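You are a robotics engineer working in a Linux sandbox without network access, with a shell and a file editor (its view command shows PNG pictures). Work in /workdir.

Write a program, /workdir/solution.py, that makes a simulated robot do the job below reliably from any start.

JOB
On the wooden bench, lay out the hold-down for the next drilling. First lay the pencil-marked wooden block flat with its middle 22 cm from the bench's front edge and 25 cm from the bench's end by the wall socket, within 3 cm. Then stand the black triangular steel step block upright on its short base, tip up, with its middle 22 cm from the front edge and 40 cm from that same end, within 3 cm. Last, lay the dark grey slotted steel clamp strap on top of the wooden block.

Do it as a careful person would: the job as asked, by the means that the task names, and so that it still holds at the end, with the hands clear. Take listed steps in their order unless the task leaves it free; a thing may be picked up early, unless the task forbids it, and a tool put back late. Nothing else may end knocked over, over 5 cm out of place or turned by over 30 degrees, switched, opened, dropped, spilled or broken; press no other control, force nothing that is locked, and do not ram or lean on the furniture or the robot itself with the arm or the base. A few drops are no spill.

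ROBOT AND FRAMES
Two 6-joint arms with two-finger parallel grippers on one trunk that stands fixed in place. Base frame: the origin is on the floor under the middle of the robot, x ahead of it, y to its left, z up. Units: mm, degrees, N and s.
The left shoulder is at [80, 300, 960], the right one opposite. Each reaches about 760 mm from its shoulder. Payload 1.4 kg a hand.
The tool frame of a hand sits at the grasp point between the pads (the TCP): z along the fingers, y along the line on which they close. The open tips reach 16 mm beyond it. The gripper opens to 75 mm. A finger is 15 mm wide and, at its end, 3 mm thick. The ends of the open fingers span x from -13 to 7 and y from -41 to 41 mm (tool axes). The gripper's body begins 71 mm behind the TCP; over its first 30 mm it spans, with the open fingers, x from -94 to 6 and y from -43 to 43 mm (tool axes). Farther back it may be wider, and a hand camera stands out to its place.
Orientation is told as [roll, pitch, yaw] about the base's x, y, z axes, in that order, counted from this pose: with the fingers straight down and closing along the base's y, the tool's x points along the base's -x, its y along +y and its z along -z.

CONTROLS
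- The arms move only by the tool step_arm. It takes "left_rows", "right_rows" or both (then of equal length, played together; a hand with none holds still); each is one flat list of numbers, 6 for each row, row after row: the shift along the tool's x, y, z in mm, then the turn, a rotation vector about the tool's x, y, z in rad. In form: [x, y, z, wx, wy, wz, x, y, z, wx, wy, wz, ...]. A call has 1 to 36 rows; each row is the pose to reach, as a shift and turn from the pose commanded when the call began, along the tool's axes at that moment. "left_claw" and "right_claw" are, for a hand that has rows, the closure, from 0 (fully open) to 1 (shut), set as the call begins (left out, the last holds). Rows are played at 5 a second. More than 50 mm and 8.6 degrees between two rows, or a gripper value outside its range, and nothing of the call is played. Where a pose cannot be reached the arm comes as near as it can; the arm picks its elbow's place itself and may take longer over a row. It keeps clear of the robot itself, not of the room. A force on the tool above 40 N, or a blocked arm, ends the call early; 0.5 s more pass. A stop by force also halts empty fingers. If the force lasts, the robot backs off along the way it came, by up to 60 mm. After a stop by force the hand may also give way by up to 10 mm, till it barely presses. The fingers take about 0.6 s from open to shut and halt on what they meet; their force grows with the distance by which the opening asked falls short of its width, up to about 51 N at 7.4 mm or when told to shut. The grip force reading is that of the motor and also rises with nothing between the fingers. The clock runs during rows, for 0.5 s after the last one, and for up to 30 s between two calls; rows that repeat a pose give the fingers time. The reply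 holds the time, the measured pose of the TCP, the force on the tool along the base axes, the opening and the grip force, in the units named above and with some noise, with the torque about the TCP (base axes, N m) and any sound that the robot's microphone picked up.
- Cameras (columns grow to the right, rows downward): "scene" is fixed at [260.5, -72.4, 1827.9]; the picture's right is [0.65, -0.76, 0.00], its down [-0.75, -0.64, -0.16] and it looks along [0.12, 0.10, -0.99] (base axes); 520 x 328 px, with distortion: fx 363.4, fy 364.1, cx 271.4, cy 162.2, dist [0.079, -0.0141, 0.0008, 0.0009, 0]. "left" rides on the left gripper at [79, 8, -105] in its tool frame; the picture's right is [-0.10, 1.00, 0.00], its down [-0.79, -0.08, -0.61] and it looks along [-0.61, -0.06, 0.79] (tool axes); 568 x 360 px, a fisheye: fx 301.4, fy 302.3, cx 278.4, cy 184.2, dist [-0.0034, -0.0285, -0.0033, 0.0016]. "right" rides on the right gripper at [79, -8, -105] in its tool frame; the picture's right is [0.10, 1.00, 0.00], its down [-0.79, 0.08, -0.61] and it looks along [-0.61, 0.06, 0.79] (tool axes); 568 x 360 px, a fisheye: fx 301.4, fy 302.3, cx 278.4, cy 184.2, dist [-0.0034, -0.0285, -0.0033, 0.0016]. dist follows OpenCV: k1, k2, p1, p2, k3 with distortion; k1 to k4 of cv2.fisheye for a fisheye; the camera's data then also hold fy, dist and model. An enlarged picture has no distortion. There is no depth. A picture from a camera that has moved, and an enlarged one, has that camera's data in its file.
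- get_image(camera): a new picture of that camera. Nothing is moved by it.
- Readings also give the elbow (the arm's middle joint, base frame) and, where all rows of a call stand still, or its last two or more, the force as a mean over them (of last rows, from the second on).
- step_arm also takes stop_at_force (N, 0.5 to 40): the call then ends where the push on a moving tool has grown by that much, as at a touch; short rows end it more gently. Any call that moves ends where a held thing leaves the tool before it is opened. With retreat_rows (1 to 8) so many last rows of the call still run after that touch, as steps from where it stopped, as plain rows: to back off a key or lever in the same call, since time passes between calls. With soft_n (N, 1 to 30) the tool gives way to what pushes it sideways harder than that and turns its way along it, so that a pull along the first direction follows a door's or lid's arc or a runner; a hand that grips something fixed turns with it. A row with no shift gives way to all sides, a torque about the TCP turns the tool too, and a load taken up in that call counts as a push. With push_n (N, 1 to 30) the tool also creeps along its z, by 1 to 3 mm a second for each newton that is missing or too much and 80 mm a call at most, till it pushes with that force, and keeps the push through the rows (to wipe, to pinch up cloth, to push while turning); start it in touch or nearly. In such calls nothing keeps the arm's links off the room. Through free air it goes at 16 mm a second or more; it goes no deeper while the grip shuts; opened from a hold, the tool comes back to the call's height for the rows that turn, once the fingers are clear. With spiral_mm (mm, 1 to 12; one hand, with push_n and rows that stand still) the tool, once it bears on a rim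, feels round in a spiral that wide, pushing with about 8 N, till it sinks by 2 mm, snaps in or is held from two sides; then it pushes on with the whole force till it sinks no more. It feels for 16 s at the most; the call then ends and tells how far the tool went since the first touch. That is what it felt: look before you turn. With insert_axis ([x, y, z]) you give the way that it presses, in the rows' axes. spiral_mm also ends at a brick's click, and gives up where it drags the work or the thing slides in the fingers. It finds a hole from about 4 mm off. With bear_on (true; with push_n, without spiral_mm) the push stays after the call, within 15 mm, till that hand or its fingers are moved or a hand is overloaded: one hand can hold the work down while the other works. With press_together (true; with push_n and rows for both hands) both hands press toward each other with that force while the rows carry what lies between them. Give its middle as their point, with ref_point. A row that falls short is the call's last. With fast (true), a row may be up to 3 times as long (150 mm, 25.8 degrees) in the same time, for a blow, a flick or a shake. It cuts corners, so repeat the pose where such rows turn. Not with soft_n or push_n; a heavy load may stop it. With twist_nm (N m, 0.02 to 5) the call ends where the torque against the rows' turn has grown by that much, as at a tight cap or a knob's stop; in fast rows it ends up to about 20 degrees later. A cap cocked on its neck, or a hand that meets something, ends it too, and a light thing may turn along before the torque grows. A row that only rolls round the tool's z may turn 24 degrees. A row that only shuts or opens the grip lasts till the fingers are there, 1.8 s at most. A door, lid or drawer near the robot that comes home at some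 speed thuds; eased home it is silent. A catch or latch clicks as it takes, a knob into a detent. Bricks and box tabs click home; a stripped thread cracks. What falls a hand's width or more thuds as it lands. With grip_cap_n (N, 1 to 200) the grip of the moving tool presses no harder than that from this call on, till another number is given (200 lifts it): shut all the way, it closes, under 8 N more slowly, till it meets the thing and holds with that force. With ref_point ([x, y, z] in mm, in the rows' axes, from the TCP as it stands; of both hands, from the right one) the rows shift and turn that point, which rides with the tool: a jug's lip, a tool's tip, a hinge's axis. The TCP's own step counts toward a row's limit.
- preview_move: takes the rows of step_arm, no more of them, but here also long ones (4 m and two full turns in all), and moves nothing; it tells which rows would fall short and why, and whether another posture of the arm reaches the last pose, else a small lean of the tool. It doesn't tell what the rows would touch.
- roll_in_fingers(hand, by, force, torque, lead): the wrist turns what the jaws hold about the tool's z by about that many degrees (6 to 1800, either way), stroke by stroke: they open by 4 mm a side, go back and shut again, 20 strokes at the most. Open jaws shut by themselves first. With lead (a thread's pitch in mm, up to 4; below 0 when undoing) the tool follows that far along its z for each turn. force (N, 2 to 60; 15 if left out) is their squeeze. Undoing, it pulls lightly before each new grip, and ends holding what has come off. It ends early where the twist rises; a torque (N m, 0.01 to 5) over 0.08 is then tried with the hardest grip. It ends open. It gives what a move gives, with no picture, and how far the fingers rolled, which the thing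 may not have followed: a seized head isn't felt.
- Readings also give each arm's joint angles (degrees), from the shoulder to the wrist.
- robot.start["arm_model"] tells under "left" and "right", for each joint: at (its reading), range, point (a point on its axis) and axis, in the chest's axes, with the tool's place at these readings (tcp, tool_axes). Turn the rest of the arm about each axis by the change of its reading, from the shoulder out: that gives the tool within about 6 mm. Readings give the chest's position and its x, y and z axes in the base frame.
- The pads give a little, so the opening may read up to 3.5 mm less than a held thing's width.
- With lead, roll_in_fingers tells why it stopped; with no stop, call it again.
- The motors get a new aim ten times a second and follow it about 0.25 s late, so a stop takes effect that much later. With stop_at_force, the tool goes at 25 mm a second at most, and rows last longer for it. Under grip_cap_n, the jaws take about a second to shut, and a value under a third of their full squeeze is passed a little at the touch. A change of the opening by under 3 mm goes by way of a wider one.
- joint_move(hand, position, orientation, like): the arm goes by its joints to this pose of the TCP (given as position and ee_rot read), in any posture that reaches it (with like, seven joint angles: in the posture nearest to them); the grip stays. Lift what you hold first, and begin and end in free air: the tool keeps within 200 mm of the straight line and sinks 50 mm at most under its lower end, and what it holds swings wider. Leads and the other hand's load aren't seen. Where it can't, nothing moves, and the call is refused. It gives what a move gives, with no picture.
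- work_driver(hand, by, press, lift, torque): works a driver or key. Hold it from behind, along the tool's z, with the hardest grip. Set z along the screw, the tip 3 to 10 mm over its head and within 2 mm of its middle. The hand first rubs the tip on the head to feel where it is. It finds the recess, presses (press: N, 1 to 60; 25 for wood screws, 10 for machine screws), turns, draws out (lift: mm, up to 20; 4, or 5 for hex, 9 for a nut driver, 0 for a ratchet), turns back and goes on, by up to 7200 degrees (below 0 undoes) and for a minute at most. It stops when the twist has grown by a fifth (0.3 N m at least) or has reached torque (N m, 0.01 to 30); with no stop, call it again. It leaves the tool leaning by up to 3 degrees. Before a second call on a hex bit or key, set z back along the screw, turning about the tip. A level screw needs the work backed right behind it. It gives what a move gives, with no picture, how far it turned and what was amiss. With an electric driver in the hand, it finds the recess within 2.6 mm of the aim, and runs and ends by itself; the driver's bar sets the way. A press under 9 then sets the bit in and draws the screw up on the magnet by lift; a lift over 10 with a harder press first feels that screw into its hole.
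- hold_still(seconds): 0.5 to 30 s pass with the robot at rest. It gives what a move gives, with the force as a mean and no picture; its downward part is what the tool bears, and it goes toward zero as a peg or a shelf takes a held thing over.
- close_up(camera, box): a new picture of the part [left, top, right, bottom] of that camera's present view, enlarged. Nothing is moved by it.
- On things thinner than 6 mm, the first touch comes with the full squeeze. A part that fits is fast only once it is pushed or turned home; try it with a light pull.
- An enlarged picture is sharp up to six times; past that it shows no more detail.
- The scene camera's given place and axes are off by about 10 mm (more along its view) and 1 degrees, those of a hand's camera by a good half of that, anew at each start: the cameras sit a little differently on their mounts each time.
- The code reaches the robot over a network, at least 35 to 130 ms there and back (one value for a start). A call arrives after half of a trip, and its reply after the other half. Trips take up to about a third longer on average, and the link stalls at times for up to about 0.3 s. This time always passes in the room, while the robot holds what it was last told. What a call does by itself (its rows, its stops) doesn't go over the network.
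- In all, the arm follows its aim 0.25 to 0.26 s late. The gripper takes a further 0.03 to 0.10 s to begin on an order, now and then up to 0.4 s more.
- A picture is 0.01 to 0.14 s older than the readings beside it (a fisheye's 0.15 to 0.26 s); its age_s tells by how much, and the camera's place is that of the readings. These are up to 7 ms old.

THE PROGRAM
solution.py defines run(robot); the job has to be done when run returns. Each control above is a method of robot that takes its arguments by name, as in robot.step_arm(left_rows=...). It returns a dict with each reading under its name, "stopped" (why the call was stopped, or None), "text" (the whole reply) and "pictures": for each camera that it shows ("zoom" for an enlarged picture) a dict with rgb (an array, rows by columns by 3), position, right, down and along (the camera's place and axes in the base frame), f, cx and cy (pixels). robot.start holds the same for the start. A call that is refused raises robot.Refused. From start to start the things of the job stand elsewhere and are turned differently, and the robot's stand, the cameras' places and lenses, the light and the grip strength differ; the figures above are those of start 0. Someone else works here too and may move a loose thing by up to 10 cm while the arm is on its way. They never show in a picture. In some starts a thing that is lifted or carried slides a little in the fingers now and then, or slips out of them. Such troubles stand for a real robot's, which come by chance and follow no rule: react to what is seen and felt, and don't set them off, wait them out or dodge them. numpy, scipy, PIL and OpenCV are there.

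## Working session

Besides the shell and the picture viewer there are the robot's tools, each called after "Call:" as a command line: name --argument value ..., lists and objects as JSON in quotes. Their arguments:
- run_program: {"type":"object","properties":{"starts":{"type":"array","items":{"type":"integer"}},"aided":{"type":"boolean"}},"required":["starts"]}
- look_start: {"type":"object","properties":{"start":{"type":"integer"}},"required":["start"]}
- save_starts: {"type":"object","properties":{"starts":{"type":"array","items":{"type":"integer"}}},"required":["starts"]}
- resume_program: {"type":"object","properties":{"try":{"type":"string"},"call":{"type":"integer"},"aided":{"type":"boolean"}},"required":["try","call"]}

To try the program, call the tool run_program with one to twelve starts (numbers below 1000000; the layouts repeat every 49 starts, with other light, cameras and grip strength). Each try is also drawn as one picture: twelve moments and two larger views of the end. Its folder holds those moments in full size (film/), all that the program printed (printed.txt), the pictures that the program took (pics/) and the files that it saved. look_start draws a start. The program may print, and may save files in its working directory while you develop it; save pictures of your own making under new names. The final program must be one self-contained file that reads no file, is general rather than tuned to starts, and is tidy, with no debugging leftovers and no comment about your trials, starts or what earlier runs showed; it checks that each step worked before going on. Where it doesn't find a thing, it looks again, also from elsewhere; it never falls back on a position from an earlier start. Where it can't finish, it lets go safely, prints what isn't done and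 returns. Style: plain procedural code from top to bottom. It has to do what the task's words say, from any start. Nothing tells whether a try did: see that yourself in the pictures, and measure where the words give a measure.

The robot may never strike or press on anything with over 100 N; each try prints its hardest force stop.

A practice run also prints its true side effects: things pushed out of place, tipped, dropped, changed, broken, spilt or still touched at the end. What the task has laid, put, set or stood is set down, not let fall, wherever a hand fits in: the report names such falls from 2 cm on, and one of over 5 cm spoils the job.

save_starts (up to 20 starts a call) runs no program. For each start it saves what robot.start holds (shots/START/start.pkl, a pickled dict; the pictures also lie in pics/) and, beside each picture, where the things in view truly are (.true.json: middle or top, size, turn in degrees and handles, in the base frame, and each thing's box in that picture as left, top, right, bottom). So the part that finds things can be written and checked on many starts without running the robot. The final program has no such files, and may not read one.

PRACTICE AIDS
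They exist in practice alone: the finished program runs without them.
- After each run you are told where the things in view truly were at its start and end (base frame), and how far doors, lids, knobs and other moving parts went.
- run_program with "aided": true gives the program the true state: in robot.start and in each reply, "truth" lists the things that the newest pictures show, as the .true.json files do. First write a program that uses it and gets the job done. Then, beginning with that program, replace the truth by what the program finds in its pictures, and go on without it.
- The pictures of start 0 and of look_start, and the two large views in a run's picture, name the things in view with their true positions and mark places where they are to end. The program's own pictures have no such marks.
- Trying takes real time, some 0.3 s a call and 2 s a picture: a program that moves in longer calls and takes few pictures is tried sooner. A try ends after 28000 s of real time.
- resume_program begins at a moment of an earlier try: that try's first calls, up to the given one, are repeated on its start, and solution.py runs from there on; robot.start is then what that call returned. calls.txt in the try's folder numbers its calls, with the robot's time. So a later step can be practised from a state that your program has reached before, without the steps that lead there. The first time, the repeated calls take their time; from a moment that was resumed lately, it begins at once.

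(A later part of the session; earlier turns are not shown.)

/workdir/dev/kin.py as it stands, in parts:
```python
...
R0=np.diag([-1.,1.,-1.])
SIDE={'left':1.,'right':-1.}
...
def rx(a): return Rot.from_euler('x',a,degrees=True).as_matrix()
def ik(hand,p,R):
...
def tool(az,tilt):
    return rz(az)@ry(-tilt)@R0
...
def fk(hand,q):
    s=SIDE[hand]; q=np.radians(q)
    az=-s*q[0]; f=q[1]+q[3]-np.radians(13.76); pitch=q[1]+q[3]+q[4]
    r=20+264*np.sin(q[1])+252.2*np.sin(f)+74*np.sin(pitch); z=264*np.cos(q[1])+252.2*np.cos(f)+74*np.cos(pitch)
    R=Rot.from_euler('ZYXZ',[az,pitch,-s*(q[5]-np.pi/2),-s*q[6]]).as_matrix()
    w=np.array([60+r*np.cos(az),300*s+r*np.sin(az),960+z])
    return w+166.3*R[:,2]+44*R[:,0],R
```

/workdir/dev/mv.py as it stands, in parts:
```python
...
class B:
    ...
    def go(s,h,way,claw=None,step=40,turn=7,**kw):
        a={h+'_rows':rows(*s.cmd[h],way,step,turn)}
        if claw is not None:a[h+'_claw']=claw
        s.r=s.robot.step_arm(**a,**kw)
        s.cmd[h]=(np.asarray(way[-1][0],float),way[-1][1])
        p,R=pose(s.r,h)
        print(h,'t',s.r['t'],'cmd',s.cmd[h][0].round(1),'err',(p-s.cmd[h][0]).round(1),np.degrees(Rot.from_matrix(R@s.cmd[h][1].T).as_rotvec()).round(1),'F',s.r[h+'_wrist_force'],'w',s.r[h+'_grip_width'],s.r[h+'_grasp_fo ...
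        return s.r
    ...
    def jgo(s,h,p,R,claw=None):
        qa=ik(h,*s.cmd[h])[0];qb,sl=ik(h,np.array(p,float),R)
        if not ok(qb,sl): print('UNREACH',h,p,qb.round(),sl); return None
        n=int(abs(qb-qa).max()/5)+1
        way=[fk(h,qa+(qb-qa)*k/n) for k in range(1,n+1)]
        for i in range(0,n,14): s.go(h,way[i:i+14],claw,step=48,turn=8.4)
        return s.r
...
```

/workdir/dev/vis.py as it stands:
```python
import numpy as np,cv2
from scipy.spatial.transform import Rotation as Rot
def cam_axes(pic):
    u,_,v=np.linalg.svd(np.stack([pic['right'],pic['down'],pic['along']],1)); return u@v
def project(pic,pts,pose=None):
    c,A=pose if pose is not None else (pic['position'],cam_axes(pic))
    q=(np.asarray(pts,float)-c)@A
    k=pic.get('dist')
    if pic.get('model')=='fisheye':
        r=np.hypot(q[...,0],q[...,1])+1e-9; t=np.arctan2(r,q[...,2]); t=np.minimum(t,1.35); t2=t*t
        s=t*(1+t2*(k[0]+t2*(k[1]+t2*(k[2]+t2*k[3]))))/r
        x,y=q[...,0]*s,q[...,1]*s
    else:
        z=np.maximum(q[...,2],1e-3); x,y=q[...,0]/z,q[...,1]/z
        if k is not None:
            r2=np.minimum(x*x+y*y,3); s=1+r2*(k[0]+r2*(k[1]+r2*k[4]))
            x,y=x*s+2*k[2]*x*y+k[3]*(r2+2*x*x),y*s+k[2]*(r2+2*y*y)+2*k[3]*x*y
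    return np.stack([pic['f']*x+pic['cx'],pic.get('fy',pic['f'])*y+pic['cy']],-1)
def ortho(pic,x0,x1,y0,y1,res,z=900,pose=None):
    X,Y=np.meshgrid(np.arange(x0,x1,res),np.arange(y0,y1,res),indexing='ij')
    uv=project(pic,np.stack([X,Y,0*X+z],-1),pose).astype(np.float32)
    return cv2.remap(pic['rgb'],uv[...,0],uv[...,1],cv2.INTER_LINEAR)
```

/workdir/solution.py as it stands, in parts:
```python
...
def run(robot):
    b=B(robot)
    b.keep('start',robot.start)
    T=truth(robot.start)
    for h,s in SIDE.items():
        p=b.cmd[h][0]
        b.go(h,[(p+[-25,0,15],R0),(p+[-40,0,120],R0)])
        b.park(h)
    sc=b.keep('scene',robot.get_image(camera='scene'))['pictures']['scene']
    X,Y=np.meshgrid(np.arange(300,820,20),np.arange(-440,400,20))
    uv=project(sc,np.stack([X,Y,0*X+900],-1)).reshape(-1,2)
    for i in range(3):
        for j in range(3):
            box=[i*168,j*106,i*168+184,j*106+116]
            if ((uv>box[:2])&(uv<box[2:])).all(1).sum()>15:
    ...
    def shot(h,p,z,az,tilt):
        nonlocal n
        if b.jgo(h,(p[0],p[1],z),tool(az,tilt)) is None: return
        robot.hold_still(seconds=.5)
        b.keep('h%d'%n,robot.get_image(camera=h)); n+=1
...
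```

Call:
run_program --starts '[2,5,8,11,12,23,25,27,29,35,45,37]' --aided true

```text
start 2: the program crashed; ended at 1 s after 1 calls; force stops 0; side effects: none; picture: runs/006_start2/film.png
truly, at the start (base frame, mm): wooden block middle [505.0, 312.0, 909.0], turned 0.0 degrees; side bench top top [693.0, -400.0, 900.0], turned -90.0 degrees; steel step block middle [428.0, 13.0, 913.0], turned -176.0 degrees; steel clamp strap middle [628.0, -230.0, 910.0], turned 75.0 degrees; microfibre cloth middle [570.0, -458.0, 903.0], its own corners [[451.0, -592.0, 903.0], [694.0, -579.0, 904.0], [684.0, -333.0, 903.0], [440.0, -345.0, 904.0]], 100% lying open; left side bench drawer middle [566.0, -71.0, 778.0], slid to 0.0 (shut 0.0, open 415.0); spare cap screw middle [468.0, -640.0, 916.0], turned 0.0 degrees
truly, at the end (base frame, mm): wooden block middle [505.0, 312.0, 909.0], turned 0.0 degrees; side bench top top [693.0, -400.0, 900.0], turned -90.0 degrees; steel step block middle [428.0, 13.0, 913.0], turned -176.0 degrees; steel clamp strap middle [628.0, -230.0, 910.0], turned 75.0 degrees; microfibre cloth middle [570.0, -458.0, 903.0], its own corners [[451.0, -592.0, 903.0], [694.0, -579.0, 904.0], [684.0, -333.0, 903.0], [440.0, -345.0, 904.0]], 100% lying open; left side bench drawer middle [566.0, -71.0, 778.0], slid to 0.0 (shut 0.0, open 415.0); spare cap screw middle [468.0, -640.0, 916.0], turned 0.0 degrees
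truly, parts that move: left side bench drawer slides from 0 (shut) to 415 (open) mm: 0 at the start, 0 to 0 on the way, 0 at the end
left t 1.4 cmd [ 267.   300.1 1005.4] err [-1.5  0.1 -3.9] [ 0.1  0.8 -0.1] F [-3.5, -1.6, -4.2] w 75.0 0.0 None []
Traceback (most recent call last):
  File "solution.py", line 12, in run
    b.park(h)
    ~~~~~~^^^
  File "/workdir/dev/mv.py", line 38, in park
    s.jgo(h,(60+200*np.cos(1.15),SIDE[h]*(300+200*np.sin(1.15)),1020),tool(SIDE[h]*66,10))
    ~~~~~^^^^^^^^^^^^^^^^^^^^^^^^^^^^^^^^^^^^^^^^^^^^^^^^^^^^^^^^^^^^^^^^^^^^^^^^^^^^^^^^^
  File "/workdir/dev/mv.py", line 34, in jgo
    way=[fk(h,qa+(qb-qa)*k/n) for k in range(1,n+1)]
         ~~^^^^^^^^^^^^^^^^^^
  File "/workdir/dev/kin.py", line 51, in fk
    R=Rot.from_euler('ZYXZ',[az,pitch,-s*(q[5]-np.pi/2),-s*q[6]]).as_matrix()
      ~~~~~~~~~~~~~~^^^^^^^^^^^^^^^^^^^^^^^^^^^^^^^^^^^^^^^^^^^^^
  File "scipy/spatial/transform/_rotation.pyx", line 1413, in scipy.spatial.transform._rotation.Rotation.from_euler
ValueError: Expected axis specification to be a non-empty string of upto 3 characters, got ZYXZ

start 5: the program crashed; ended at 1 s after 1 calls; force stops 0; side effects: none; picture: runs/006_start5/film.png
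truly, at the start (base frame, mm): wooden block middle [467.0, 116.0, 909.0], turned 0.0 degrees; side bench top top [693.0, -450.0, 900.0], turned -90.0 degrees; steel step block middle [428.0, -37.0, 913.0], turned -176.0 degrees; steel clamp strap middle [487.0, -348.0, 910.0], turned -95.0 degrees; left side bench drawer middle [566.0, -121.0, 778.0], slid to 0.0 (shut 0.0, open 415.0); microfibre cloth middle [570.0, -508.0, 903.0], its own corners [[451.0, -642.0, 903.0], [694.0, -629.0, 904.0], [684.0, -383.0, 903.0], [440.0, -395.0, 904.0]], 100% lying open; spare cap screw middle [468.0, -690.0, 916.0], turned 0.0 degrees
truly, at the end (base frame, mm): wooden block middle [467.0, 116.0, 909.0], turned 0.0 degrees; side bench top top [693.0, -450.0, 900.0], turned -90.0 degrees; steel step block middle [428.0, -37.0, 913.0], turned -176.0 degrees; steel clamp strap middle [487.0, -348.0, 910.0], turned -95.0 degrees; left side bench drawer middle [566.0, -121.0, 778.0], slid to 0.0 (shut 0.0, open 415.0); microfibre cloth middle [570.0, -508.0, 903.0], its own corners [[451.0, -642.0, 903.0], [694.0, -629.0, 904.0], [684.0, -383.0, 903.0], [440.0, -395.0, 904.0]], 100% lying open; spare cap screw middle [468.0, -690.0, 916.0], turned 0.0 degrees
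truly, parts that move: left side bench drawer slides from 0 (shut) to 415 (open) mm: 0 at the start, 0 to 0 on the way, 0 at the end
left t 1.4 cmd [ 269.5  302.2 1005. ] err [-0.2 -0.5 -3.5] [0.1 0.5 0.1] F [0.0, -0.1, -2.2] w 75.1 0.0 None []
Traceback (most recent call last):
  File "solution.py", line 12, in run
    b.park(h)
    ~~~~~~^^^
  File "/workdir/dev/mv.py", line 38, in park
    s.jgo(h,(60+200*np.cos(1.15),SIDE[h]*(300+200*np.sin(1.15)),1020),tool(SIDE[h]*66,10))
    ~~~~~^^^^^^^^^^^^^^^^^^^^^^^^^^^^^^^^^^^^^^^^^^^^^^^^^^^^^^^^^^^^^^^^^^^^^^^^^^^^^^^^^
  File "/workdir/dev/mv.py", line 34, in jgo
    way=[fk(h,qa+(qb-qa)*k/n) for k in range(1,n+1)]
         ~~^^^^^^^^^^^^^^^^^^
  File "/workdir/dev/kin.py", line 51, in fk
    R=Rot.from_euler('ZYXZ',[az,pitch,-s*(q[5]-np.pi/2),-s*q[6]]).as_matrix()
      ~~~~~~~~~~~~~~^^^^^^^^^^^^^^^^^^^^^^^^^^^^^^^^^^^^^^^^^^^^^
  File "scipy/spatial/transform/_rotation.pyx", line 1413, in scipy.spatial.transform._rotation.Rotation.from_euler
ValueError: Expected axis specification to be a non-empty string of upto 3 characters, got ZYXZ

start 8: the program crashed; ended at 1 s after 1 calls; force stops 0; side effects: none; picture: runs/006_start8/film.png
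truly, at the start (base frame, mm): wooden block middle [547.0, 231.0, 909.0], turned 0.0 degrees; side bench top top [743.0, -500.0, 900.0], turned -90.0 degrees; steel step block middle [478.0, -87.0, 913.0], turned -176.0 degrees; steel clamp strap middle [472.0, -206.0, 910.0], turned 176.0 degrees; left side bench drawer middle [616.0, -171.0, 778.0], slid to 0.0 (shut 0.0, open 415.0); microfibre cloth middle [620.0, -558.0, 903.0], its own corners [[501.0, -692.0, 903.0], [744.0, -679.0, 904.0], [734.0, -433.0, 903.0], [490.0, -445.0, 904.0]], 100% lying open
truly, at the end (base frame, mm): wooden block middle [547.0, 231.0, 909.0], turned 0.0 degrees; side bench top top [743.0, -500.0, 900.0], turned -90.0 degrees; steel step block middle [478.0, -87.0, 913.0], turned -176.0 degrees; steel clamp strap middle [472.0, -206.0, 910.0], turned 176.0 degrees; left side bench drawer middle [616.0, -171.0, 778.0], slid to 0.0 (shut 0.0, open 415.0); microfibre cloth middle [620.0, -558.0, 903.0], its own corners [[501.0, -692.0, 903.0], [744.0, -679.0, 904.0], [734.0, -433.0, 903.0], [490.0, -445.0, 904.0]], 100% lying open
truly, parts that move: left side bench drawer slides from 0 (shut) to 415 (open) mm: 0 at the start, 0 to 0 on the way, 0 at the end
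left t 1.4 cmd [ 356.5  300.7 1004.9] err [-1.9  0.1 -5.7] [-0.1  0.8  0.1] F [-1.8, 1.0, -3.7] w 75.0 0.1 None []
Traceback (most recent call last):
  File "solution.py", line 12, in run
    b.park(h)
    ~~~~~~^^^
  File "/workdir/dev/mv.py", line 38, in park
    s.jgo(h,(60+200*np.cos(1.15),SIDE[h]*(300+200*np.sin(1.15)),1020),tool(SIDE[h]*66,10))
    ~~~~~^^^^^^^^^^^^^^^^^^^^^^^^^^^^^^^^^^^^^^^^^^^^^^^^^^^^^^^^^^^^^^^^^^^^^^^^^^^^^^^^^
  File "/workdir/dev/mv.py", line 34, in jgo
    way=[fk(h,qa+(qb-qa)*k/n) for k in range(1,n+1)]
         ~~^^^^^^^^^^^^^^^^^^
  File "/workdir/dev/kin.py", line 51, in fk
    R=Rot.from_euler('ZYXZ',[az,pitch,-s*(q[5]-np.pi/2),-s*q[6]]).as_matrix()
      ~~~~~~~~~~~~~~^^^^^^^^^^^^^^^^^^^^^^^^^^^^^^^^^^^^^^^^^^^^^
  File "scipy/spatial/transform/_rotation.pyx", line 1413, in scipy.spatial.transform._rotation.Rotation.from_euler
ValueError: Expected axis specification to be a non-empty string of upto 3 characters, got ZYXZ

start 11: the program crashed; ended at 1 s after 1 calls; force stops 0; side effects: none; picture: runs/006_start11/film.png
truly, at the start (base frame, mm): wooden block middle [336.0, 146.0, 909.0], turned 45.0 degrees; side bench top top [950.0, -182.0, 900.0], turned -45.0 degrees; steel step block middle [471.0, -77.0, 913.0], turned -131.0 degrees; steel clamp strap middle [548.0, -114.0, 910.0], turned 117.0 degrees; battery charger cord middle [701.0, 428.0, 936.0]; left side bench drawer middle [628.0, -39.0, 778.0], slid to 0.0 (shut 0.0, open 415.0); pack two catch middle [695.0, 200.0, 973.0], turned to -0.0 degrees (shut 0.0, open 9.0); battery charger middle [720.0, 225.0, 929.0], turned -45.0 degrees; battery charger plug middle [699.0, 515.0, 1100.0], turned -45.0 degrees; drill battery middle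 [734.0, 239.0, 975.0], turned -45.0 degrees
truly, at the end (base frame, mm): wooden block middle [336.0, 146.0, 909.0], turned 45.0 degrees; side bench top top [950.0, -182.0, 900.0], turned -45.0 degrees; steel step block middle [471.0, -77.0, 913.0], turned -131.0 degrees; steel clamp strap middle [548.0, -114.0, 910.0], turned 117.0 degrees; left side bench drawer middle [628.0, -39.0, 778.0], slid to 0.0 (shut 0.0, open 415.0); battery charger cord middle [701.0, 428.0, 936.0]; battery charger plug middle [699.0, 515.0, 1100.0], turned -45.0 degrees; pack two catch middle [695.0, 200.0, 973.0], turned to -0.0 degrees (shut 0.0, open 9.0); battery charger middle [720.0, 225.0, 929.0], turned -45.0 degrees; drill battery middle [734.0, 239.0, 975.0], turned -45.0 degrees
truly, parts that move: left side bench drawer slides from 0 (shut) to 415 (open) mm: 0 at the start, 0 to 0 on the way, 0 at the end; pack two catch turns from 0 (shut) to 9 (open) degrees: -0 at the start, -0 to -0 on the way, -0 at the end
left t 1.4 cmd [ 338.6  407.2 1005.2] err [-1.3 -0.5 -4.5] [-0.6  1.   0.2] F [-0.4, -0.2, -2.6] w 74.9 0.1 None []
Traceback (most recent call last):
  File "solution.py", line 12, in run
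    b.park(h)
    ~~~~~~^^^
  File "/workdir/dev/mv.py", line 38, in park
    s.jgo(h,(60+200*np.cos(1.15),SIDE[h]*(300+200*np.sin(1.15)),1020),tool(SIDE[h]*66,10))
    ~~~~~^^^^^^^^^^^^^^^^^^^^^^^^^^^^^^^^^^^^^^^^^^^^^^^^^^^^^^^^^^^^^^^^^^^^^^^^^^^^^^^^^
  File "/workdir/dev/mv.py", line 34, in jgo
    way=[fk(h,qa+(qb-qa)*k/n) for k in range(1,n+1)]
         ~~^^^^^^^^^^^^^^^^^^
  File "/workdir/dev/kin.py", line 51, in fk
    R=Rot.from_euler('ZYXZ',[az,pitch,-s*(q[5]-np.pi/2),-s*q[6]]).as_matrix()
      ~~~~~~~~~~~~~~^^^^^^^^^^^^^^^^^^^^^^^^^^^^^^^^^^^^^^^^^^^^^
  File "scipy/spatial/transform/_rotation.pyx", line 1413, in scipy.spatial.transform._rotation.Rotation.from_euler
ValueError: Expected axis specification to be a non-empty string of upto 3 characters, got ZYXZ

start 12: the program crashed; ended at 1 s after 1 calls; force stops 0; side effects: none; picture: runs/006_start12/film.png
truly, at the start (base frame, mm): wooden block middle [555.0, 308.0, 909.0], turned 0.0 degrees; side bench top top [743.0, -400.0, 900.0], turned -90.0 degrees; steel step block middle [478.0, 13.0, 913.0], turned -176.0 degrees; steel clamp strap middle [582.0, -264.0, 910.0], turned 113.0 degrees; microfibre cloth middle [620.0, -458.0, 903.0], its own corners [[501.0, -592.0, 903.0], [744.0, -579.0, 904.0], [734.0, -333.0, 903.0], [490.0, -345.0, 904.0]], 100% lying open; spare cap screw middle [518.0, -640.0, 916.0], turned 0.0 degrees; left side bench drawer middle [616.0, -71.0, 778.0], slid to 0.0 (shut 0.0, open 415.0)
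truly, at the end (base frame, mm): wooden block middle [555.0, 308.0, 909.0], turned 0.0 degrees; side bench top top [743.0, -400.0, 900.0], turned -90.0 degrees; steel step block middle [478.0, 13.0, 913.0], turned -176.0 degrees; steel clamp strap middle [582.0, -264.0, 910.0], turned 113.0 degrees; microfibre cloth middle [620.0, -458.0, 903.0], its own corners [[501.0, -592.0, 903.0], [744.0, -579.0, 904.0], [734.0, -333.0, 903.0], [490.0, -345.0, 904.0]], 100% lying open; spare cap screw middle [518.0, -640.0, 916.0], turned 0.0 degrees; left side bench drawer middle [616.0, -71.0, 778.0], slid to 0.0 (shut 0.0, open 415.0)
truly, parts that move: left side bench drawer slides from 0 (shut) to 415 (open) mm: 0 at the start, 0 to 0 on the way, 0 at the end
left t 1.4 cmd [ 263.9  298.7 1006.6] err [-0.3 -0.7 -4.7] [ 0.   0.6 -0.3] F [1.2, 1.6, -2.2] w 75.1 0.0 None []
Traceback (most recent call last):
  File "solution.py", line 12, in run
    b.park(h)
    ~~~~~~^^^
  File "/workdir/dev/mv.py", line 38, in park
    s.jgo(h,(60+200*np.cos(1.15),SIDE[h]*(300+200*np.sin(1.15)),1020),tool(SIDE[h]*66,10))
    ~~~~~^^^^^^^^^^^^^^^^^^^^^^^^^^^^^^^^^^^^^^^^^^^^^^^^^^^^^^^^^^^^^^^^^^^^^^^^^^^^^^^^^
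  File "/workdir/dev/mv.py", line 34, in jgo
    way=[fk(h,qa+(qb-qa)*k/n) for k in range(1,n+1)]
         ~~^^^^^^^^^^^^^^^^^^
  File "/workdir/dev/kin.py", line 51, in fk
    R=Rot.from_euler('ZYXZ',[az,pitch,-s*(q[5]-np.pi/2),-s*q[6]]).as_matrix()
      ~~~~~~~~~~~~~~^^^^^^^^^^^^^^^^^^^^^^^^^^^^^^^^^^^^^^^^^^^^^
  File "scipy/spatial/transform/_rotation.pyx", line 1413, in scipy.spatial.transform._rotation.Rotation.from_euler
ValueError: Expected axis specification to be a non-empty string of upto 3 characters, got ZYXZ

start 23: the program crashed; ended at 1 s after 1 calls; force stops 0; side effects: none; picture: runs/006_start23/film.png
truly, at the start (base frame, mm): wooden block middle [479.0, 83.0, 909.0], turned 0.0 degrees; side bench top top [693.0, -450.0, 900.0], turned -90.0 degrees; steel step block middle [428.0, -37.0, 913.0], turned -176.0 degrees; steel clamp strap middle [442.0, -255.0, 910.0], turned -150.0 degrees; microfibre cloth middle [570.0, -508.0, 903.0], its own corners [[451.0, -642.0, 903.0], [694.0, -629.0, 904.0], [684.0, -383.0, 903.0], [440.0, -395.0, 904.0]], 100% lying open; left side bench drawer middle [566.0, -121.0, 778.0], slid to 0.0 (shut 0.0, open 415.0); spare cap screw middle [468.0, -690.0, 916.0], turned 0.0 degrees
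truly, at the end (base frame, mm): wooden block middle [479.0, 83.0, 909.0], turned 0.0 degrees; side bench top top [693.0, -450.0, 900.0], turned -90.0 degrees; steel step block middle [428.0, -37.0, 913.0], turned -176.0 degrees; steel clamp strap middle [442.0, -255.0, 910.0], turned -150.0 degrees; microfibre cloth middle [570.0, -508.0, 903.0], its own corners [[451.0, -642.0, 903.0], [694.0, -629.0, 904.0], [684.0, -383.0, 903.0], [440.0, -395.0, 904.0]], 100% lying open; left side bench drawer middle [566.0, -121.0, 778.0], slid to 0.0 (shut 0.0, open 415.0); spare cap screw middle [468.0, -690.0, 916.0], turned 0.0 degrees
truly, parts that move: left side bench drawer slides from 0 (shut) to 415 (open) mm: 0 at the start, 0 to 0 on the way, 0 at the end
left t 1.4 cmd [ 269.   300.7 1005.6] err [-0.8  1.  -1.2] [ 0.2  0.7 -0.1] F [-0.8, 0.6, -3.8] w 75.1 0.0 None []
Traceback (most recent call last):
  File "solution.py", line 12, in run
    b.park(h)
    ~~~~~~^^^
  File "/workdir/dev/mv.py", line 38, in park
    s.jgo(h,(60+200*np.cos(1.15),SIDE[h]*(300+200*np.sin(1.15)),1020),tool(SIDE[h]*66,10))
    ~~~~~^^^^^^^^^^^^^^^^^^^^^^^^^^^^^^^^^^^^^^^^^^^^^^^^^^^^^^^^^^^^^^^^^^^^^^^^^^^^^^^^^
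  File "/workdir/dev/mv.py", line 34, in jgo
    way=[fk(h,qa+(qb-qa)*k/n) for k in range(1,n+1)]
         ~~^^^^^^^^^^^^^^^^^^
  File "/workdir/dev/kin.py", line 51, in fk
    R=Rot.from_euler('ZYXZ',[az,pitch,-s*(q[5]-np.pi/2),-s*q[6]]).as_matrix()
      ~~~~~~~~~~~~~~^^^^^^^^^^^^^^^^^^^^^^^^^^^^^^^^^^^^^^^^^^^^^
  File "scipy/spatial/transform/_rotation.pyx", line 1413, in scipy.spatial.transform._rotation.Rotation.from_euler
ValueError: Expected axis specification to be a non-empty string of upto 3 characters, got ZYXZ

start 25: the program crashed; ended at 1 s after 1 calls; force stops 0; side effects: none; picture: runs/006_start25/film.png
truly, at the start (base frame, mm): wooden block middle [597.0, 193.0, 909.0], turned 0.0 degrees; side bench top top [793.0, -350.0, 900.0], turned -90.0 degrees; steel step block middle [528.0, 63.0, 913.0], turned -176.0 degrees; steel clamp strap middle [517.0, -198.0, 910.0], turned -51.0 degrees; microfibre cloth middle [670.0, -408.0, 903.0], its own corners [[551.0, -542.0, 903.0], [794.0, -529.0, 904.0], [784.0, -283.0, 903.0], [540.0, -295.0, 904.0]], 100% lying open; spare cap screw middle [568.0, -590.0, 916.0], turned 0.0 degrees; left side bench drawer middle [666.0, -21.0, 778.0], slid to 0.0 (shut 0.0, open 415.0)
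truly, at the end (base frame, mm): wooden block middle [597.0, 193.0, 909.0], turned 0.0 degrees; side bench top top [793.0, -350.0, 900.0], turned -90.0 degrees; steel step block middle [528.0, 63.0, 913.0], turned -176.0 degrees; steel clamp strap middle [517.0, -198.0, 910.0], turned -51.0 degrees; microfibre cloth middle [670.0, -408.0, 903.0], its own corners [[551.0, -542.0, 903.0], [794.0, -529.0, 904.0], [784.0, -283.0, 903.0], [540.0, -295.0, 904.0]], 100% lying open; spare cap screw middle [568.0, -590.0, 916.0], turned 0.0 degrees; left side bench drawer middle [666.0, -21.0, 778.0], slid to 0.0 (shut 0.0, open 415.0)
truly, parts that move: left side bench drawer slides from 0 (shut) to 415 (open) mm: 0 at the start, 0 to 0 on the way, 0 at the end
left t 1.4 cmd [ 356.9  297.2 1006.3] err [ 0.5  0.7 -5.1] [-0.3  0.8 -0.2] F [4.9, -0.7, -0.6] w 74.9 0.1 None []
Traceback (most recent call last):
  File "solution.py", line 12, in run
    b.park(h)
    ~~~~~~^^^
  File "/workdir/dev/mv.py", line 38, in park
    s.jgo(h,(60+200*np.cos(1.15),SIDE[h]*(300+200*np.sin(1.15)),1020),tool(SIDE[h]*66,10))
    ~~~~~^^^^^^^^^^^^^^^^^^^^^^^^^^^^^^^^^^^^^^^^^^^^^^^^^^^^^^^^^^^^^^^^^^^^^^^^^^^^^^^^^
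  File "/workdir/dev/mv.py", line 34, in jgo
    way=[fk(h,qa+(qb-qa)*k/n) for k in range(1,n+1)]
         ~~^^^^^^^^^^^^^^^^^^
  File "/workdir/dev/kin.py", line 51, in fk
    R=Rot.from_euler('ZYXZ',[az,pitch,-s*(q[5]-np.pi/2),-s*q[6]]).as_matrix()
      ~~~~~~~~~~~~~~^^^^^^^^^^^^^^^^^^^^^^^^^^^^^^^^^^^^^^^^^^^^^
  File "scipy/spatial/transform/_rotation.pyx", line 1413, in scipy.spatial.transform._rotation.Rotation.from_euler
ValueError: Expected axis specification to be a non-empty string of upto 3 characters, got ZYXZ

start 27: the program crashed; ended at 1 s after 1 calls; force stops 0; side effects: none; picture: runs/006_start27/film.png
truly, at the start (base frame, mm): wooden block middle [473.0, 243.0, 909.0], turned 0.0 degrees; side bench top top [693.0, -450.0, 900.0], turned -90.0 degrees; steel step block middle [428.0, -37.0, 913.0], turned -176.0 degrees; steel clamp strap middle [647.0, -261.0, 910.0], turned -177.0 degrees; left side bench drawer middle [566.0, -121.0, 778.0], slid to 0.0 (shut 0.0, open 415.0); microfibre cloth middle [570.0, -508.0, 903.0], its own corners [[451.0, -642.0, 903.0], [694.0, -629.0, 904.0], [684.0, -383.0, 903.0], [440.0, -395.0, 904.0]], 100% lying open; spare cap screw middle [468.0, -690.0, 916.0], turned 0.0 degrees
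truly, at the end (base frame, mm): wooden block middle [473.0, 243.0, 909.0], turned 0.0 degrees; side bench top top [693.0, -450.0, 900.0], turned -90.0 degrees; steel step block middle [428.0, -37.0, 913.0], turned -176.0 degrees; steel clamp strap middle [647.0, -261.0, 910.0], turned -177.0 degrees; left side bench drawer middle [566.0, -121.0, 778.0], slid to 0.0 (shut 0.0, open 415.0); microfibre cloth middle [570.0, -508.0, 903.0], its own corners [[451.0, -642.0, 903.0], [694.0, -629.0, 904.0], [684.0, -383.0, 903.0], [440.0, -395.0, 904.0]], 100% lying open; spare cap screw middle [468.0, -690.0, 916.0], turned 0.0 degrees
truly, parts that move: left side bench drawer slides from 0 (shut) to 415 (open) mm: 0 at the start, 0 to 0 on the way, 0 at the end
left t 1.4 cmd [ 261.6  301.6 1006.2] err [-0.3 -0.5 -3.6] [ 0.3  0.5 -0.1] F [-2.6, -0.8, -3.6] w 75.1 0.1 None []
Traceback (most recent call last):
  File "solution.py", line 12, in run
    b.park(h)
    ~~~~~~^^^
  File "/workdir/dev/mv.py", line 38, in park
    s.jgo(h,(60+200*np.cos(1.15),SIDE[h]*(300+200*np.sin(1.15)),1020),tool(SIDE[h]*66,10))
    ~~~~~^^^^^^^^^^^^^^^^^^^^^^^^^^^^^^^^^^^^^^^^^^^^^^^^^^^^^^^^^^^^^^^^^^^^^^^^^^^^^^^^^
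  File "/workdir/dev/mv.py", line 34, in jgo
    way=[fk(h,qa+(qb-qa)*k/n) for k in range(1,n+1)]
         ~~^^^^^^^^^^^^^^^^^^
  File "/workdir/dev/kin.py", line 51, in fk
    R=Rot.from_euler('ZYXZ',[az,pitch,-s*(q[5]-np.pi/2),-s*q[6]]).as_matrix()
      ~~~~~~~~~~~~~~^^^^^^^^^^^^^^^^^^^^^^^^^^^^^^^^^^^^^^^^^^^^^
  File "scipy/spatial/transform/_rotation.pyx", line 1413, in scipy.spatial.transform._rotation.Rotation.from_euler
ValueError: Expected axis specification to be a non-empty string of upto 3 characters, got ZYXZ

start 29: the program crashed; ended at 1 s after 1 calls; force stops 0; side effects: none; picture: runs/006_start29/film.png
truly, at the start (base frame, mm): wooden block middle [501.0, 67.0, 909.0], turned 0.0 degrees; side bench top top [693.0, -450.0, 900.0], turned -90.0 degrees; steel step block middle [428.0, -37.0, 913.0], turned -176.0 degrees; steel clamp strap middle [406.0, -157.0, 910.0], turned 167.0 degrees; left side bench drawer middle [566.0, -121.0, 778.0], slid to 0.0 (shut 0.0, open 415.0); microfibre cloth middle [570.0, -508.0, 903.0], its own corners [[451.0, -642.0, 903.0], [694.0, -629.0, 904.0], [684.0, -383.0, 903.0], [440.0, -395.0, 904.0]], 100% lying open; spare cap screw middle [468.0, -690.0, 916.0], turned 0.0 degrees
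truly, at the end (base frame, mm): wooden block middle [501.0, 67.0, 909.0], turned 0.0 degrees; side bench top top [693.0, -450.0, 900.0], turned -90.0 degrees; steel step block middle [428.0, -37.0, 913.0], turned -176.0 degrees; steel clamp strap middle [406.0, -157.0, 910.0], turned 167.0 degrees; left side bench drawer middle [566.0, -121.0, 778.0], slid to 0.0 (shut 0.0, open 415.0); microfibre cloth middle [570.0, -508.0, 903.0], its own corners [[451.0, -642.0, 903.0], [694.0, -629.0, 904.0], [684.0, -383.0, 903.0], [440.0, -395.0, 904.0]], 100% lying open; spare cap screw middle [468.0, -690.0, 916.0], turned 0.0 degrees
truly, parts that move: left side bench drawer slides from 0 (shut) to 415 (open) mm: 0 at the start, 0 to 0 on the way, 0 at the end
left t 1.4 cmd [ 262.4  299.9 1005.8] err [-0.7  1.8 -4.9] [0.3 0.7 0.1] F [-2.8, 0.2, -3.6] w 74.9 0.1 None []
Traceback (most recent call last):
  File "solution.py", line 12, in run
    b.park(h)
    ~~~~~~^^^
  File "/workdir/dev/mv.py", line 38, in park
    s.jgo(h,(60+200*np.cos(1.15),SIDE[h]*(300+200*np.sin(1.15)),1020),tool(SIDE[h]*66,10))
    ~~~~~^^^^^^^^^^^^^^^^^^^^^^^^^^^^^^^^^^^^^^^^^^^^^^^^^^^^^^^^^^^^^^^^^^^^^^^^^^^^^^^^^
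  File "/workdir/dev/mv.py", line 34, in jgo
    way=[fk(h,qa+(qb-qa)*k/n) for k in range(1,n+1)]
         ~~^^^^^^^^^^^^^^^^^^
  File "/workdir/dev/kin.py", line 51, in fk
    R=Rot.from_euler('ZYXZ',[az,pitch,-s*(q[5]-np.pi/2),-s*q[6]]).as_matrix()
      ~~~~~~~~~~~~~~^^^^^^^^^^^^^^^^^^^^^^^^^^^^^^^^^^^^^^^^^^^^^
  File "scipy/spatial/transform/_rotation.pyx", line 1413, in scipy.spatial.transform._rotation.Rotation.from_euler
ValueError: Expected axis specification to be a non-empty string of upto 3 characters, got ZYXZ

start 35: the program crashed; ended at 1 s after 1 calls; force stops 0; side effects: none; picture: runs/006_start35/film.png
truly, at the start (base frame, mm): wooden block middle [471.0, 175.0, 909.0], turned 0.0 degrees; side bench top top [693.0, -450.0, 900.0], turned -90.0 degrees; steel step block middle [428.0, -37.0, 913.0], turned -176.0 degrees; steel clamp strap middle [441.0, -163.0, 910.0], turned 87.0 degrees; left side bench drawer middle [566.0, -121.0, 778.0], slid to 0.0 (shut 0.0, open 415.0); microfibre cloth middle [570.0, -508.0, 903.0], its own corners [[451.0, -642.0, 903.0], [694.0, -629.0, 904.0], [684.0, -383.0, 903.0], [440.0, -395.0, 904.0]], 100% lying open; spare cap screw middle [468.0, -690.0, 916.0], turned 0.0 degrees
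truly, at the end (base frame, mm): wooden block middle [471.0, 175.0, 909.0], turned 0.0 degrees; side bench top top [693.0, -450.0, 900.0], turned -90.0 degrees; steel step block middle [428.0, -37.0, 913.0], turned -176.0 degrees; steel clamp strap middle [441.0, -163.0, 910.0], turned 87.0 degrees; left side bench drawer middle [566.0, -121.0, 778.0], slid to 0.0 (shut 0.0, open 415.0); microfibre cloth middle [570.0, -508.0, 903.0], its own corners [[451.0, -642.0, 903.0], [694.0, -629.0, 904.0], [684.0, -383.0, 903.0], [440.0, -395.0, 904.0]], 100% lying open; spare cap screw middle [468.0, -690.0, 916.0], turned 0.0 degrees
truly, parts that move: left side bench drawer slides from 0 (shut) to 415 (open) mm: 0 at the start, 0 to 0 on the way, 0 at the end
left t 1.4 cmd [ 265.7  300.1 1004.3] err [-2.6  0.7 -3.9] [ 0.3  0.5 -0.3] F [-0.1, -0.9, -3.6] w 75.0 0.0 None []
Traceback (most recent call last):
  File "solution.py", line 12, in run
    b.park(h)
    ~~~~~~^^^
  File "/workdir/dev/mv.py", line 38, in park
    s.jgo(h,(60+200*np.cos(1.15),SIDE[h]*(300+200*np.sin(1.15)),1020),tool(SIDE[h]*66,10))
    ~~~~~^^^^^^^^^^^^^^^^^^^^^^^^^^^^^^^^^^^^^^^^^^^^^^^^^^^^^^^^^^^^^^^^^^^^^^^^^^^^^^^^^
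  File "/workdir/dev/mv.py", line 34, in jgo
    way=[fk(h,qa+(qb-qa)*k/n) for k in range(1,n+1)]
         ~~^^^^^^^^^^^^^^^^^^
  File "/workdir/dev/kin.py", line 51, in fk
    R=Rot.from_euler('ZYXZ',[az,pitch,-s*(q[5]-np.pi/2),-s*q[6]]).as_matrix()
      ~~~~~~~~~~~~~~^^^^^^^^^^^^^^^^^^^^^^^^^^^^^^^^^^^^^^^^^^^^^
  File "scipy/spatial/transform/_rotation.pyx", line 1413, in scipy.spatial.transform._rotation.Rotation.from_euler
ValueError: Expected axis specification to be a non-empty string of upto 3 characters, got ZYXZ

start 45: the program crashed; ended at 1 s after 1 calls; force stops 0; side effects: none; picture: runs/006_start45/film.png
truly, at the start (base frame, mm): wooden block middle [419.0, 23.0, 909.0], turned 0.0 degrees; side bench top top [643.0, -500.0, 900.0], turned -90.0 degrees; steel step block middle [378.0, -87.0, 913.0], turned -176.0 degrees; steel clamp strap middle [366.0, -263.0, 910.0], turned -33.0 degrees; microfibre cloth middle [520.0, -558.0, 903.0], its own corners [[401.0, -692.0, 903.0], [644.0, -679.0, 904.0], [634.0, -433.0, 903.0], [390.0, -445.0, 904.0]], 100% lying open; spare cap screw middle [418.0, -740.0, 916.0], turned 0.0 degrees
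truly, at the end (base frame, mm): wooden block middle [419.0, 23.0, 909.0], turned 0.0 degrees; side bench top top [643.0, -500.0, 900.0], turned -90.0 degrees; steel step block middle [378.0, -87.0, 913.0], turned -176.0 degrees; steel clamp strap middle [366.0, -263.0, 910.0], turned -33.0 degrees; microfibre cloth middle [520.0, -558.0, 903.0], its own corners [[401.0, -692.0, 903.0], [644.0, -679.0, 904.0], [634.0, -433.0, 903.0], [390.0, -445.0, 904.0]], 100% lying open; spare cap screw middle [418.0, -740.0, 916.0], turned 0.0 degrees
left t 0.8 cmd [ 265.6  297.7 1153.1] err [  38.7    0.  -119.9] [-0.4  0.  -0.5] F [3.5, -0.5, 2.7] w 75.0 0.2 None []
Traceback (most recent call last):
  File "solution.py", line 12, in run
    b.park(h)
    ~~~~~~^^^
  File "/workdir/dev/mv.py", line 38, in park
    s.jgo(h,(60+200*np.cos(1.15),SIDE[h]*(300+200*np.sin(1.15)),1020),tool(SIDE[h]*66,10))
    ~~~~~^^^^^^^^^^^^^^^^^^^^^^^^^^^^^^^^^^^^^^^^^^^^^^^^^^^^^^^^^^^^^^^^^^^^^^^^^^^^^^^^^
  File "/workdir/dev/mv.py", line 34, in jgo
    way=[fk(h,qa+(qb-qa)*k/n) for k in range(1,n+1)]
         ~~^^^^^^^^^^^^^^^^^^
  File "/workdir/dev/kin.py", line 51, in fk
    R=Rot.from_euler('ZYXZ',[az,pitch,-s*(q[5]-np.pi/2),-s*q[6]]).as_matrix()
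      ~~~~~~~~~~~~~~^^^^^^^^^^^^^^^^^^^^^^^^^^^^^^^^^^^^^^^^^^^^^
  File "scipy/spatial/transform/_rotation.pyx", line 1413, in scipy.spatial.transform._rotation.Rotation.from_euler
ValueError: Expected axis specification to be a non-empty string of upto 3 characters, got ZYXZ

start 37: the program crashed; ended at 1 s after 1 calls; force stops 0; side effects: none; picture: runs/006_start37/film.png
truly, at the start (base frame, mm): wooden block middle [517.0, 112.0, 909.0], turned 0.0 degrees; side bench top top [693.0, -450.0, 900.0], turned -90.0 degrees; steel step block middle [428.0, -37.0, 913.0], turned -176.0 degrees; steel clamp strap middle [611.0, -265.0, 910.0], turned -62.0 degrees; left side bench drawer middle [566.0, -121.0, 778.0], slid to 0.0 (shut 0.0, open 415.0); microfibre cloth middle [570.0, -508.0, 903.0], its own corners [[451.0, -642.0, 903.0], [694.0, -629.0, 904.0], [684.0, -383.0, 903.0], [440.0, -395.0, 904.0]], 100% lying open; spare cap screw middle [468.0, -690.0, 916.0], turned 0.0 degrees
truly, at the end (base frame, mm): wooden block middle [517.0, 112.0, 909.0], turned 0.0 degrees; side bench top top [693.0, -450.0, 900.0], turned -90.0 degrees; steel step block middle [428.0, -37.0, 913.0], turned -176.0 degrees; steel clamp strap middle [611.0, -265.0, 910.0], turned -62.0 degrees; left side bench drawer middle [566.0, -121.0, 778.0], slid to 0.0 (shut 0.0, open 415.0); microfibre cloth middle [570.0, -508.0, 903.0], its own corners [[451.0, -642.0, 903.0], [694.0, -629.0, 904.0], [684.0, -383.0, 903.0], [440.0, -395.0, 904.0]], 100% lying open; spare cap screw middle [468.0, -690.0, 916.0], turned 0.0 degrees
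truly, parts that move: left side bench drawer slides from 0 (shut) to 415 (open) mm: 0 at the start, 0 to 0 on the way, 0 at the end
left t 1.4 cmd [ 267.7  298.4 1004.8] err [-0.9 -0.8 -4. ] [-0.2  0.7  0. ] F [-1.2, 0.4, -4.1] w 74.9 0.1 None []
Traceback (most recent call last):
  File "solution.py", line 12, in run
    b.park(h)
    ~~~~~~^^^
  File "/workdir/dev/mv.py", line 38, in park
    s.jgo(h,(60+200*np.cos(1.15),SIDE[h]*(300+200*np.sin(1.15)),1020),tool(SIDE[h]*66,10))
    ~~~~~^^^^^^^^^^^^^^^^^^^^^^^^^^^^^^^^^^^^^^^^^^^^^^^^^^^^^^^^^^^^^^^^^^^^^^^^^^^^^^^^^
  File "/workdir/dev/mv.py", line 34, in jgo
    way=[fk(h,qa+(qb-qa)*k/n) for k in range(1,n+1)]
         ~~^^^^^^^^^^^^^^^^^^
  File "/workdir/dev/kin.py", line 51, in fk
    R=Rot.from_euler('ZYXZ',[az,pitch,-s*(q[5]-np.pi/2),-s*q[6]]).as_matrix()
      ~~~~~~~~~~~~~~^^^^^^^^^^^^^^^^^^^^^^^^^^^^^^^^^^^^^^^^^^^^^
  File "scipy/spatial/transform/_rotation.pyx", line 1413, in scipy.spatial.transform._rotation.Rotation.from_euler
ValueError: Expected axis specification to be a non-empty string of upto 3 characters, got ZYXZ
```

```bash
cd /workdir/dev; python3 - <<'E'
s=open('kin.py').read()
s=s.replace("R=Rot.from_euler('ZYXZ',[az,pitch,-s*(q[5]-np.pi/2),-s*q[6]]).as_matrix()","R=(Rot.from_euler('ZYX',[az,pitch,-s*(q[5]-np.pi/2)])*Rot.from_euler('z',-s*q[6])).as_matrix()")
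open('kin.py','w').write(s)
s=open('../solution.py').read()
s=s.replace("b.go(h,[(p+[-25,0,15],R0),(p+[-40,0,120],R0)])","b.go(h,[(p+[-25,0,0],R0),((p[0]-40,p[1],1010),R0)])")
s=s.replace("    b=B(robot)\n","    sys.stdout=open('out.txt','w',buffering=1)\n    b=B(robot)\n")
open('../solution.py','w').write(s)
E
cat > mock0.py <<'E'
import pickle,json,sys,runpy,os
from kin import *
class M:
    def __init__(s,i):
        s.start=pickle.load(open(f'/workdir/shots/{i}/start.pkl','rb'));s.start['truth']=json.load(open(f'/workdir/shots/{i}/pics/000_scene.true.json'))['things']
    def step_arm(s,**k):
        for h in SIDE:
            if h+'_rows' in k: assert len(k[h+'_rows'])<=216
        return s.start
    def __getattr__(s,n): return lambda **k:s.start
os.chdir('/tmp');o=sys.stdout
for i in map(int,sys.argv[1:]):
    runpy.run_path('/workdir/solution.py')['run'](M(i));sys.stdout=o
    print(i,[l for l in open('out.txt') if 'UNR' in l])
E
python3 -c "
from kin import *
import pickle,glob
for h in SIDE:
    p=np.array([500,50,950.]);R=tool(20,35)@rx(10)
    q,s=ik(h,p,R);print(q.round(1),fk(h,q)[0],abs(fk(h,q)[1]-R).max())
S=set()
for i in range(49):
    s=pickle.load(open(f'../shots/{i}/start.pkl','rb'))
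    if abs(s['left_position'][0]-305)>9 or abs(s['right_position'][0]-305)>9 or s['left_position'][2]>900 or s['right_position'][2]>900: print(i,s['left_position'],s['right_position'],s['left_ee_rot'],s['right_ee_rot'])
"; python3 mock0.py 2 8 11 25 27 45
```

```text
[ 32.9  31.4  -0.   75.2  42.7 110.2  44.1] [500.  50. 950.] 2.220446049250313e-16
[ 43.6  56.3   0.   32.   62.7 112.6  20.8] [500.  50. 950.] 1.1102230246251565e-16
3 [396.3, 301.1, 888.1] [304.9, -300.0, 884.2] [-0.3, 0.1, 0.0] [-0.4, 0.2, 0.5]
7 [398.3, 301.5, 885.0] [305.6, -300.0, 884.0] [0.4, -0.3, -0.2] [-0.3, 0.0, 0.5]
8 [396.5, 300.7, 884.9] [303.1, -300.8, 884.3] [-0.5, 0.0, 0.1] [0.2, 0.6, 0.1]
9 [394.9, 300.6, 889.2] [306.1, -300.0, 884.7] [0.3, 0.4, -0.3] [-0.3, -0.2, 0.6]
11 [378.6, 407.2, 885.2] [399.3, -301.7, 884.4] [-0.5, -0.2, -0.5] [0.1, -0.5, 0.0]
13 [396.3, 303.8, 886.6] [305.9, -300.0, 884.2] [0.2, 0.1, 0.2] [-0.4, -0.1, 0.5]
16 [305.8, 300.3, 1033.1] [237.8, -461.9, 1034.6] [0.5, -0.1, -0.4] [-0.1, -0.4, -0.3]
17 [397.9, 298.8, 885.4] [307.4, -303.4, 884.6] [0.2, -0.2, -0.5] [-0.6, -0.5, 0.0]
18 [398.2, 303.5, 885.3] [305.4, -302.5, 884.0] [0.4, -0.3, 0.0] [-0.4, 0.0, 0.1]
19 [305.2, 302.4, 1033.5] [238.3, -462.0, 1034.6] [0.4, 0.0, 0.1] [-0.1, -0.5, -0.2]
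21 [305.3, 300.4, 1032.9] [236.8, -464.2, 1034.6] [-0.4, 0.0, 0.1] [-0.5, -0.2, 0.0]
24 [398.8, 300.2, 886.8] [306.9, -300.1, 884.7] [0.5, -0.6, -0.6] [-0.3, -0.4, 0.5]
25 [396.9, 297.2, 886.3] [394.2, -301.9, 884.5] [-0.3, 0.0, -0.6] [-0.1, 0.7, 0.0]
26 [396.9, 299.9, 885.1] [306.4, -300.2, 884.4] [0.4, 0.0, -0.5] [-0.3, -0.2, 0.5]
31 [398.3, 298.0, 885.1] [306.5, -300.4, 884.6] [-0.2, -0.3, -0.6] [-0.4, -0.3, 0.5]
33 [305.5, 299.4, 1032.4] [235.7, -462.9, 1033.9] [-0.3, 0.1, -0.3] [-0.4, 0.4, -0.3]
34 [398.2, 303.1, 884.7] [305.6, -299.8, 883.8] [0.3, -0.3, 0.1] [-0.3, 0.0, 0.5]
45 [305.6, 297.7, 1033.1] [239.4, -463.2, 1034.4] [-0.4, -0.1, -0.5] [-0.5, -0.8, -0.3]
48 [396.7, 300.8, 884.3] [306.1, -299.1, 886.1] [-0.4, 0.1, 0.0] [0.1, -0.4, 0.4]
2 ['UNREACH right (np.float64(628.0), np.float64(-230.0), 1000) [ 10.  50.   0.  33.  59. 106.  20.] 7.471769597457126\n']
8 ['UNREACH left (np.float64(620.0), np.float64(10.0), 1000) [27. 63. -0. 14. 58. 90.  0.] -13.629041661803967\n', 'UNREACH left (np.float64(478.0), np.float64(-87.0), 1030) [ 46.  58.  -0.  14.  86. 111.  42.] -60.76743252410506\n', 'UNREACH left (np.float64(478.0), np.float64(-87.0), 990) [ 49.  53.  -0.  32.  62. 122.  40.] 6.534166447943562\n']
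11 ['UNREACH left (np.float64(471.0), np.float64(-77.0), 1030) [ 47.  60.  -0.  14. 107. 120.  92.] -105.76733199695661\n', 'UNREACH left (np.float64(471.0), np.float64(-77.0), 990) [ 51.  65.  -0.  14. 107. 135.  99.] -87.8665910375862\n', 'UNREACH right (np.float64(573.1120856275701), np.float64(-177.05025253169418), 1060) [13. 52.  0. 14. 84. 90.  0.] -22.40786956220984\n', 'UNREACH right (np.float64(622.6095603106285), np.float64(-28.5578284825192), 1020) [25. 55.  0. 27. 49. 89. -1.] 3.247294662791319\n']
25 ['UNREACH left (np.float64(530.0), np.float64(280.0), 1060) [ 2. 44. -0. 24. 87. 90.  0.] 2.1212721625695394\n', 'UNREACH left (np.float64(670.0), np.float64(160.0), 1000) [13. 63. -0. 14. 59. 90. -0.] -9.385583793027763\n', 'UNREACH left (np.float64(528.0), np.float64(63.0), 1030) [ 29.  55.  -0.  14.  85. 104.  26.] -10.582164112081273\n', 'UNREACH right (np.float64(530.0), np.float64(-80.0), 1060) [25. 52.  0. 14. 85. 90.  0.] -15.563549738463507\n', 'UNREACH right (np.float64(670.0), np.float64(-10.0), 1020) [25. 64.  0. 14. 53. 90. -0.] -41.66683447667549\n', 'UNREACH right (np.float64(528.0), np.float64(63.0), 990) [ 44.  63.   0.  14.  68. 119.  34.] -4.858835401849092\n']
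27 ['UNREACH left (np.float64(428.0), np.float64(-37.0), 1030) [ 46.  54.  -0.  14.  90. 111.  42.] -2.15287312988778\n', 'UNREACH right (np.float64(647.0), np.float64(-261.0), 1000) [ -3.  65.  -0.  14. 106.  50. -98.] -122.02830309061221\n']
45 ['UNREACH left (np.float64(378.0), np.float64(-87.0), 1030) [ 55.  55.  -0.  14.  93. 114.  51.] -11.87223807955354\n']
```

```bash
cd /workdir/dev; python3 - <<'E'
s=open('../solution.py').read()
s=s.replace("        if b.jgo(h,(p[0],p[1],z),tool(az,tilt)) is None: return\n","""        p=np.array([p[0],p[1],z],float)
        for k in range(12):
            if ok(*ik(h,p,tool(az,tilt))): break
            p[:2]+=8*(np.array([60,300*SIDE[h]])-p[:2])/500;tilt+=1
        if b.jgo(h,p,tool(az,tilt)) is None: return
""")
open('../solution.py','w').write(s)
E
python3 mock0.py 2 8 11 25 27 45 | cut -c1-200
```

```text
2 []
8 []
11 ['UNREACH left [ 398.67489361  -10.65799244 1030.        ] [ 52.  57.  -0.  14. 116. 132. 100.] -23.809443583599204\n', 'UNREACH left [398.67489361 -10.65799244 990.        ] [ 57.  64.  -0.  14. 1
25 []
27 ['UNREACH right [ 543.70355852 -267.8629663  1000.        ] [  -8.   63.   -0.   14.  117.   39. -108.] -35.51806319075513\n']
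45 []
```

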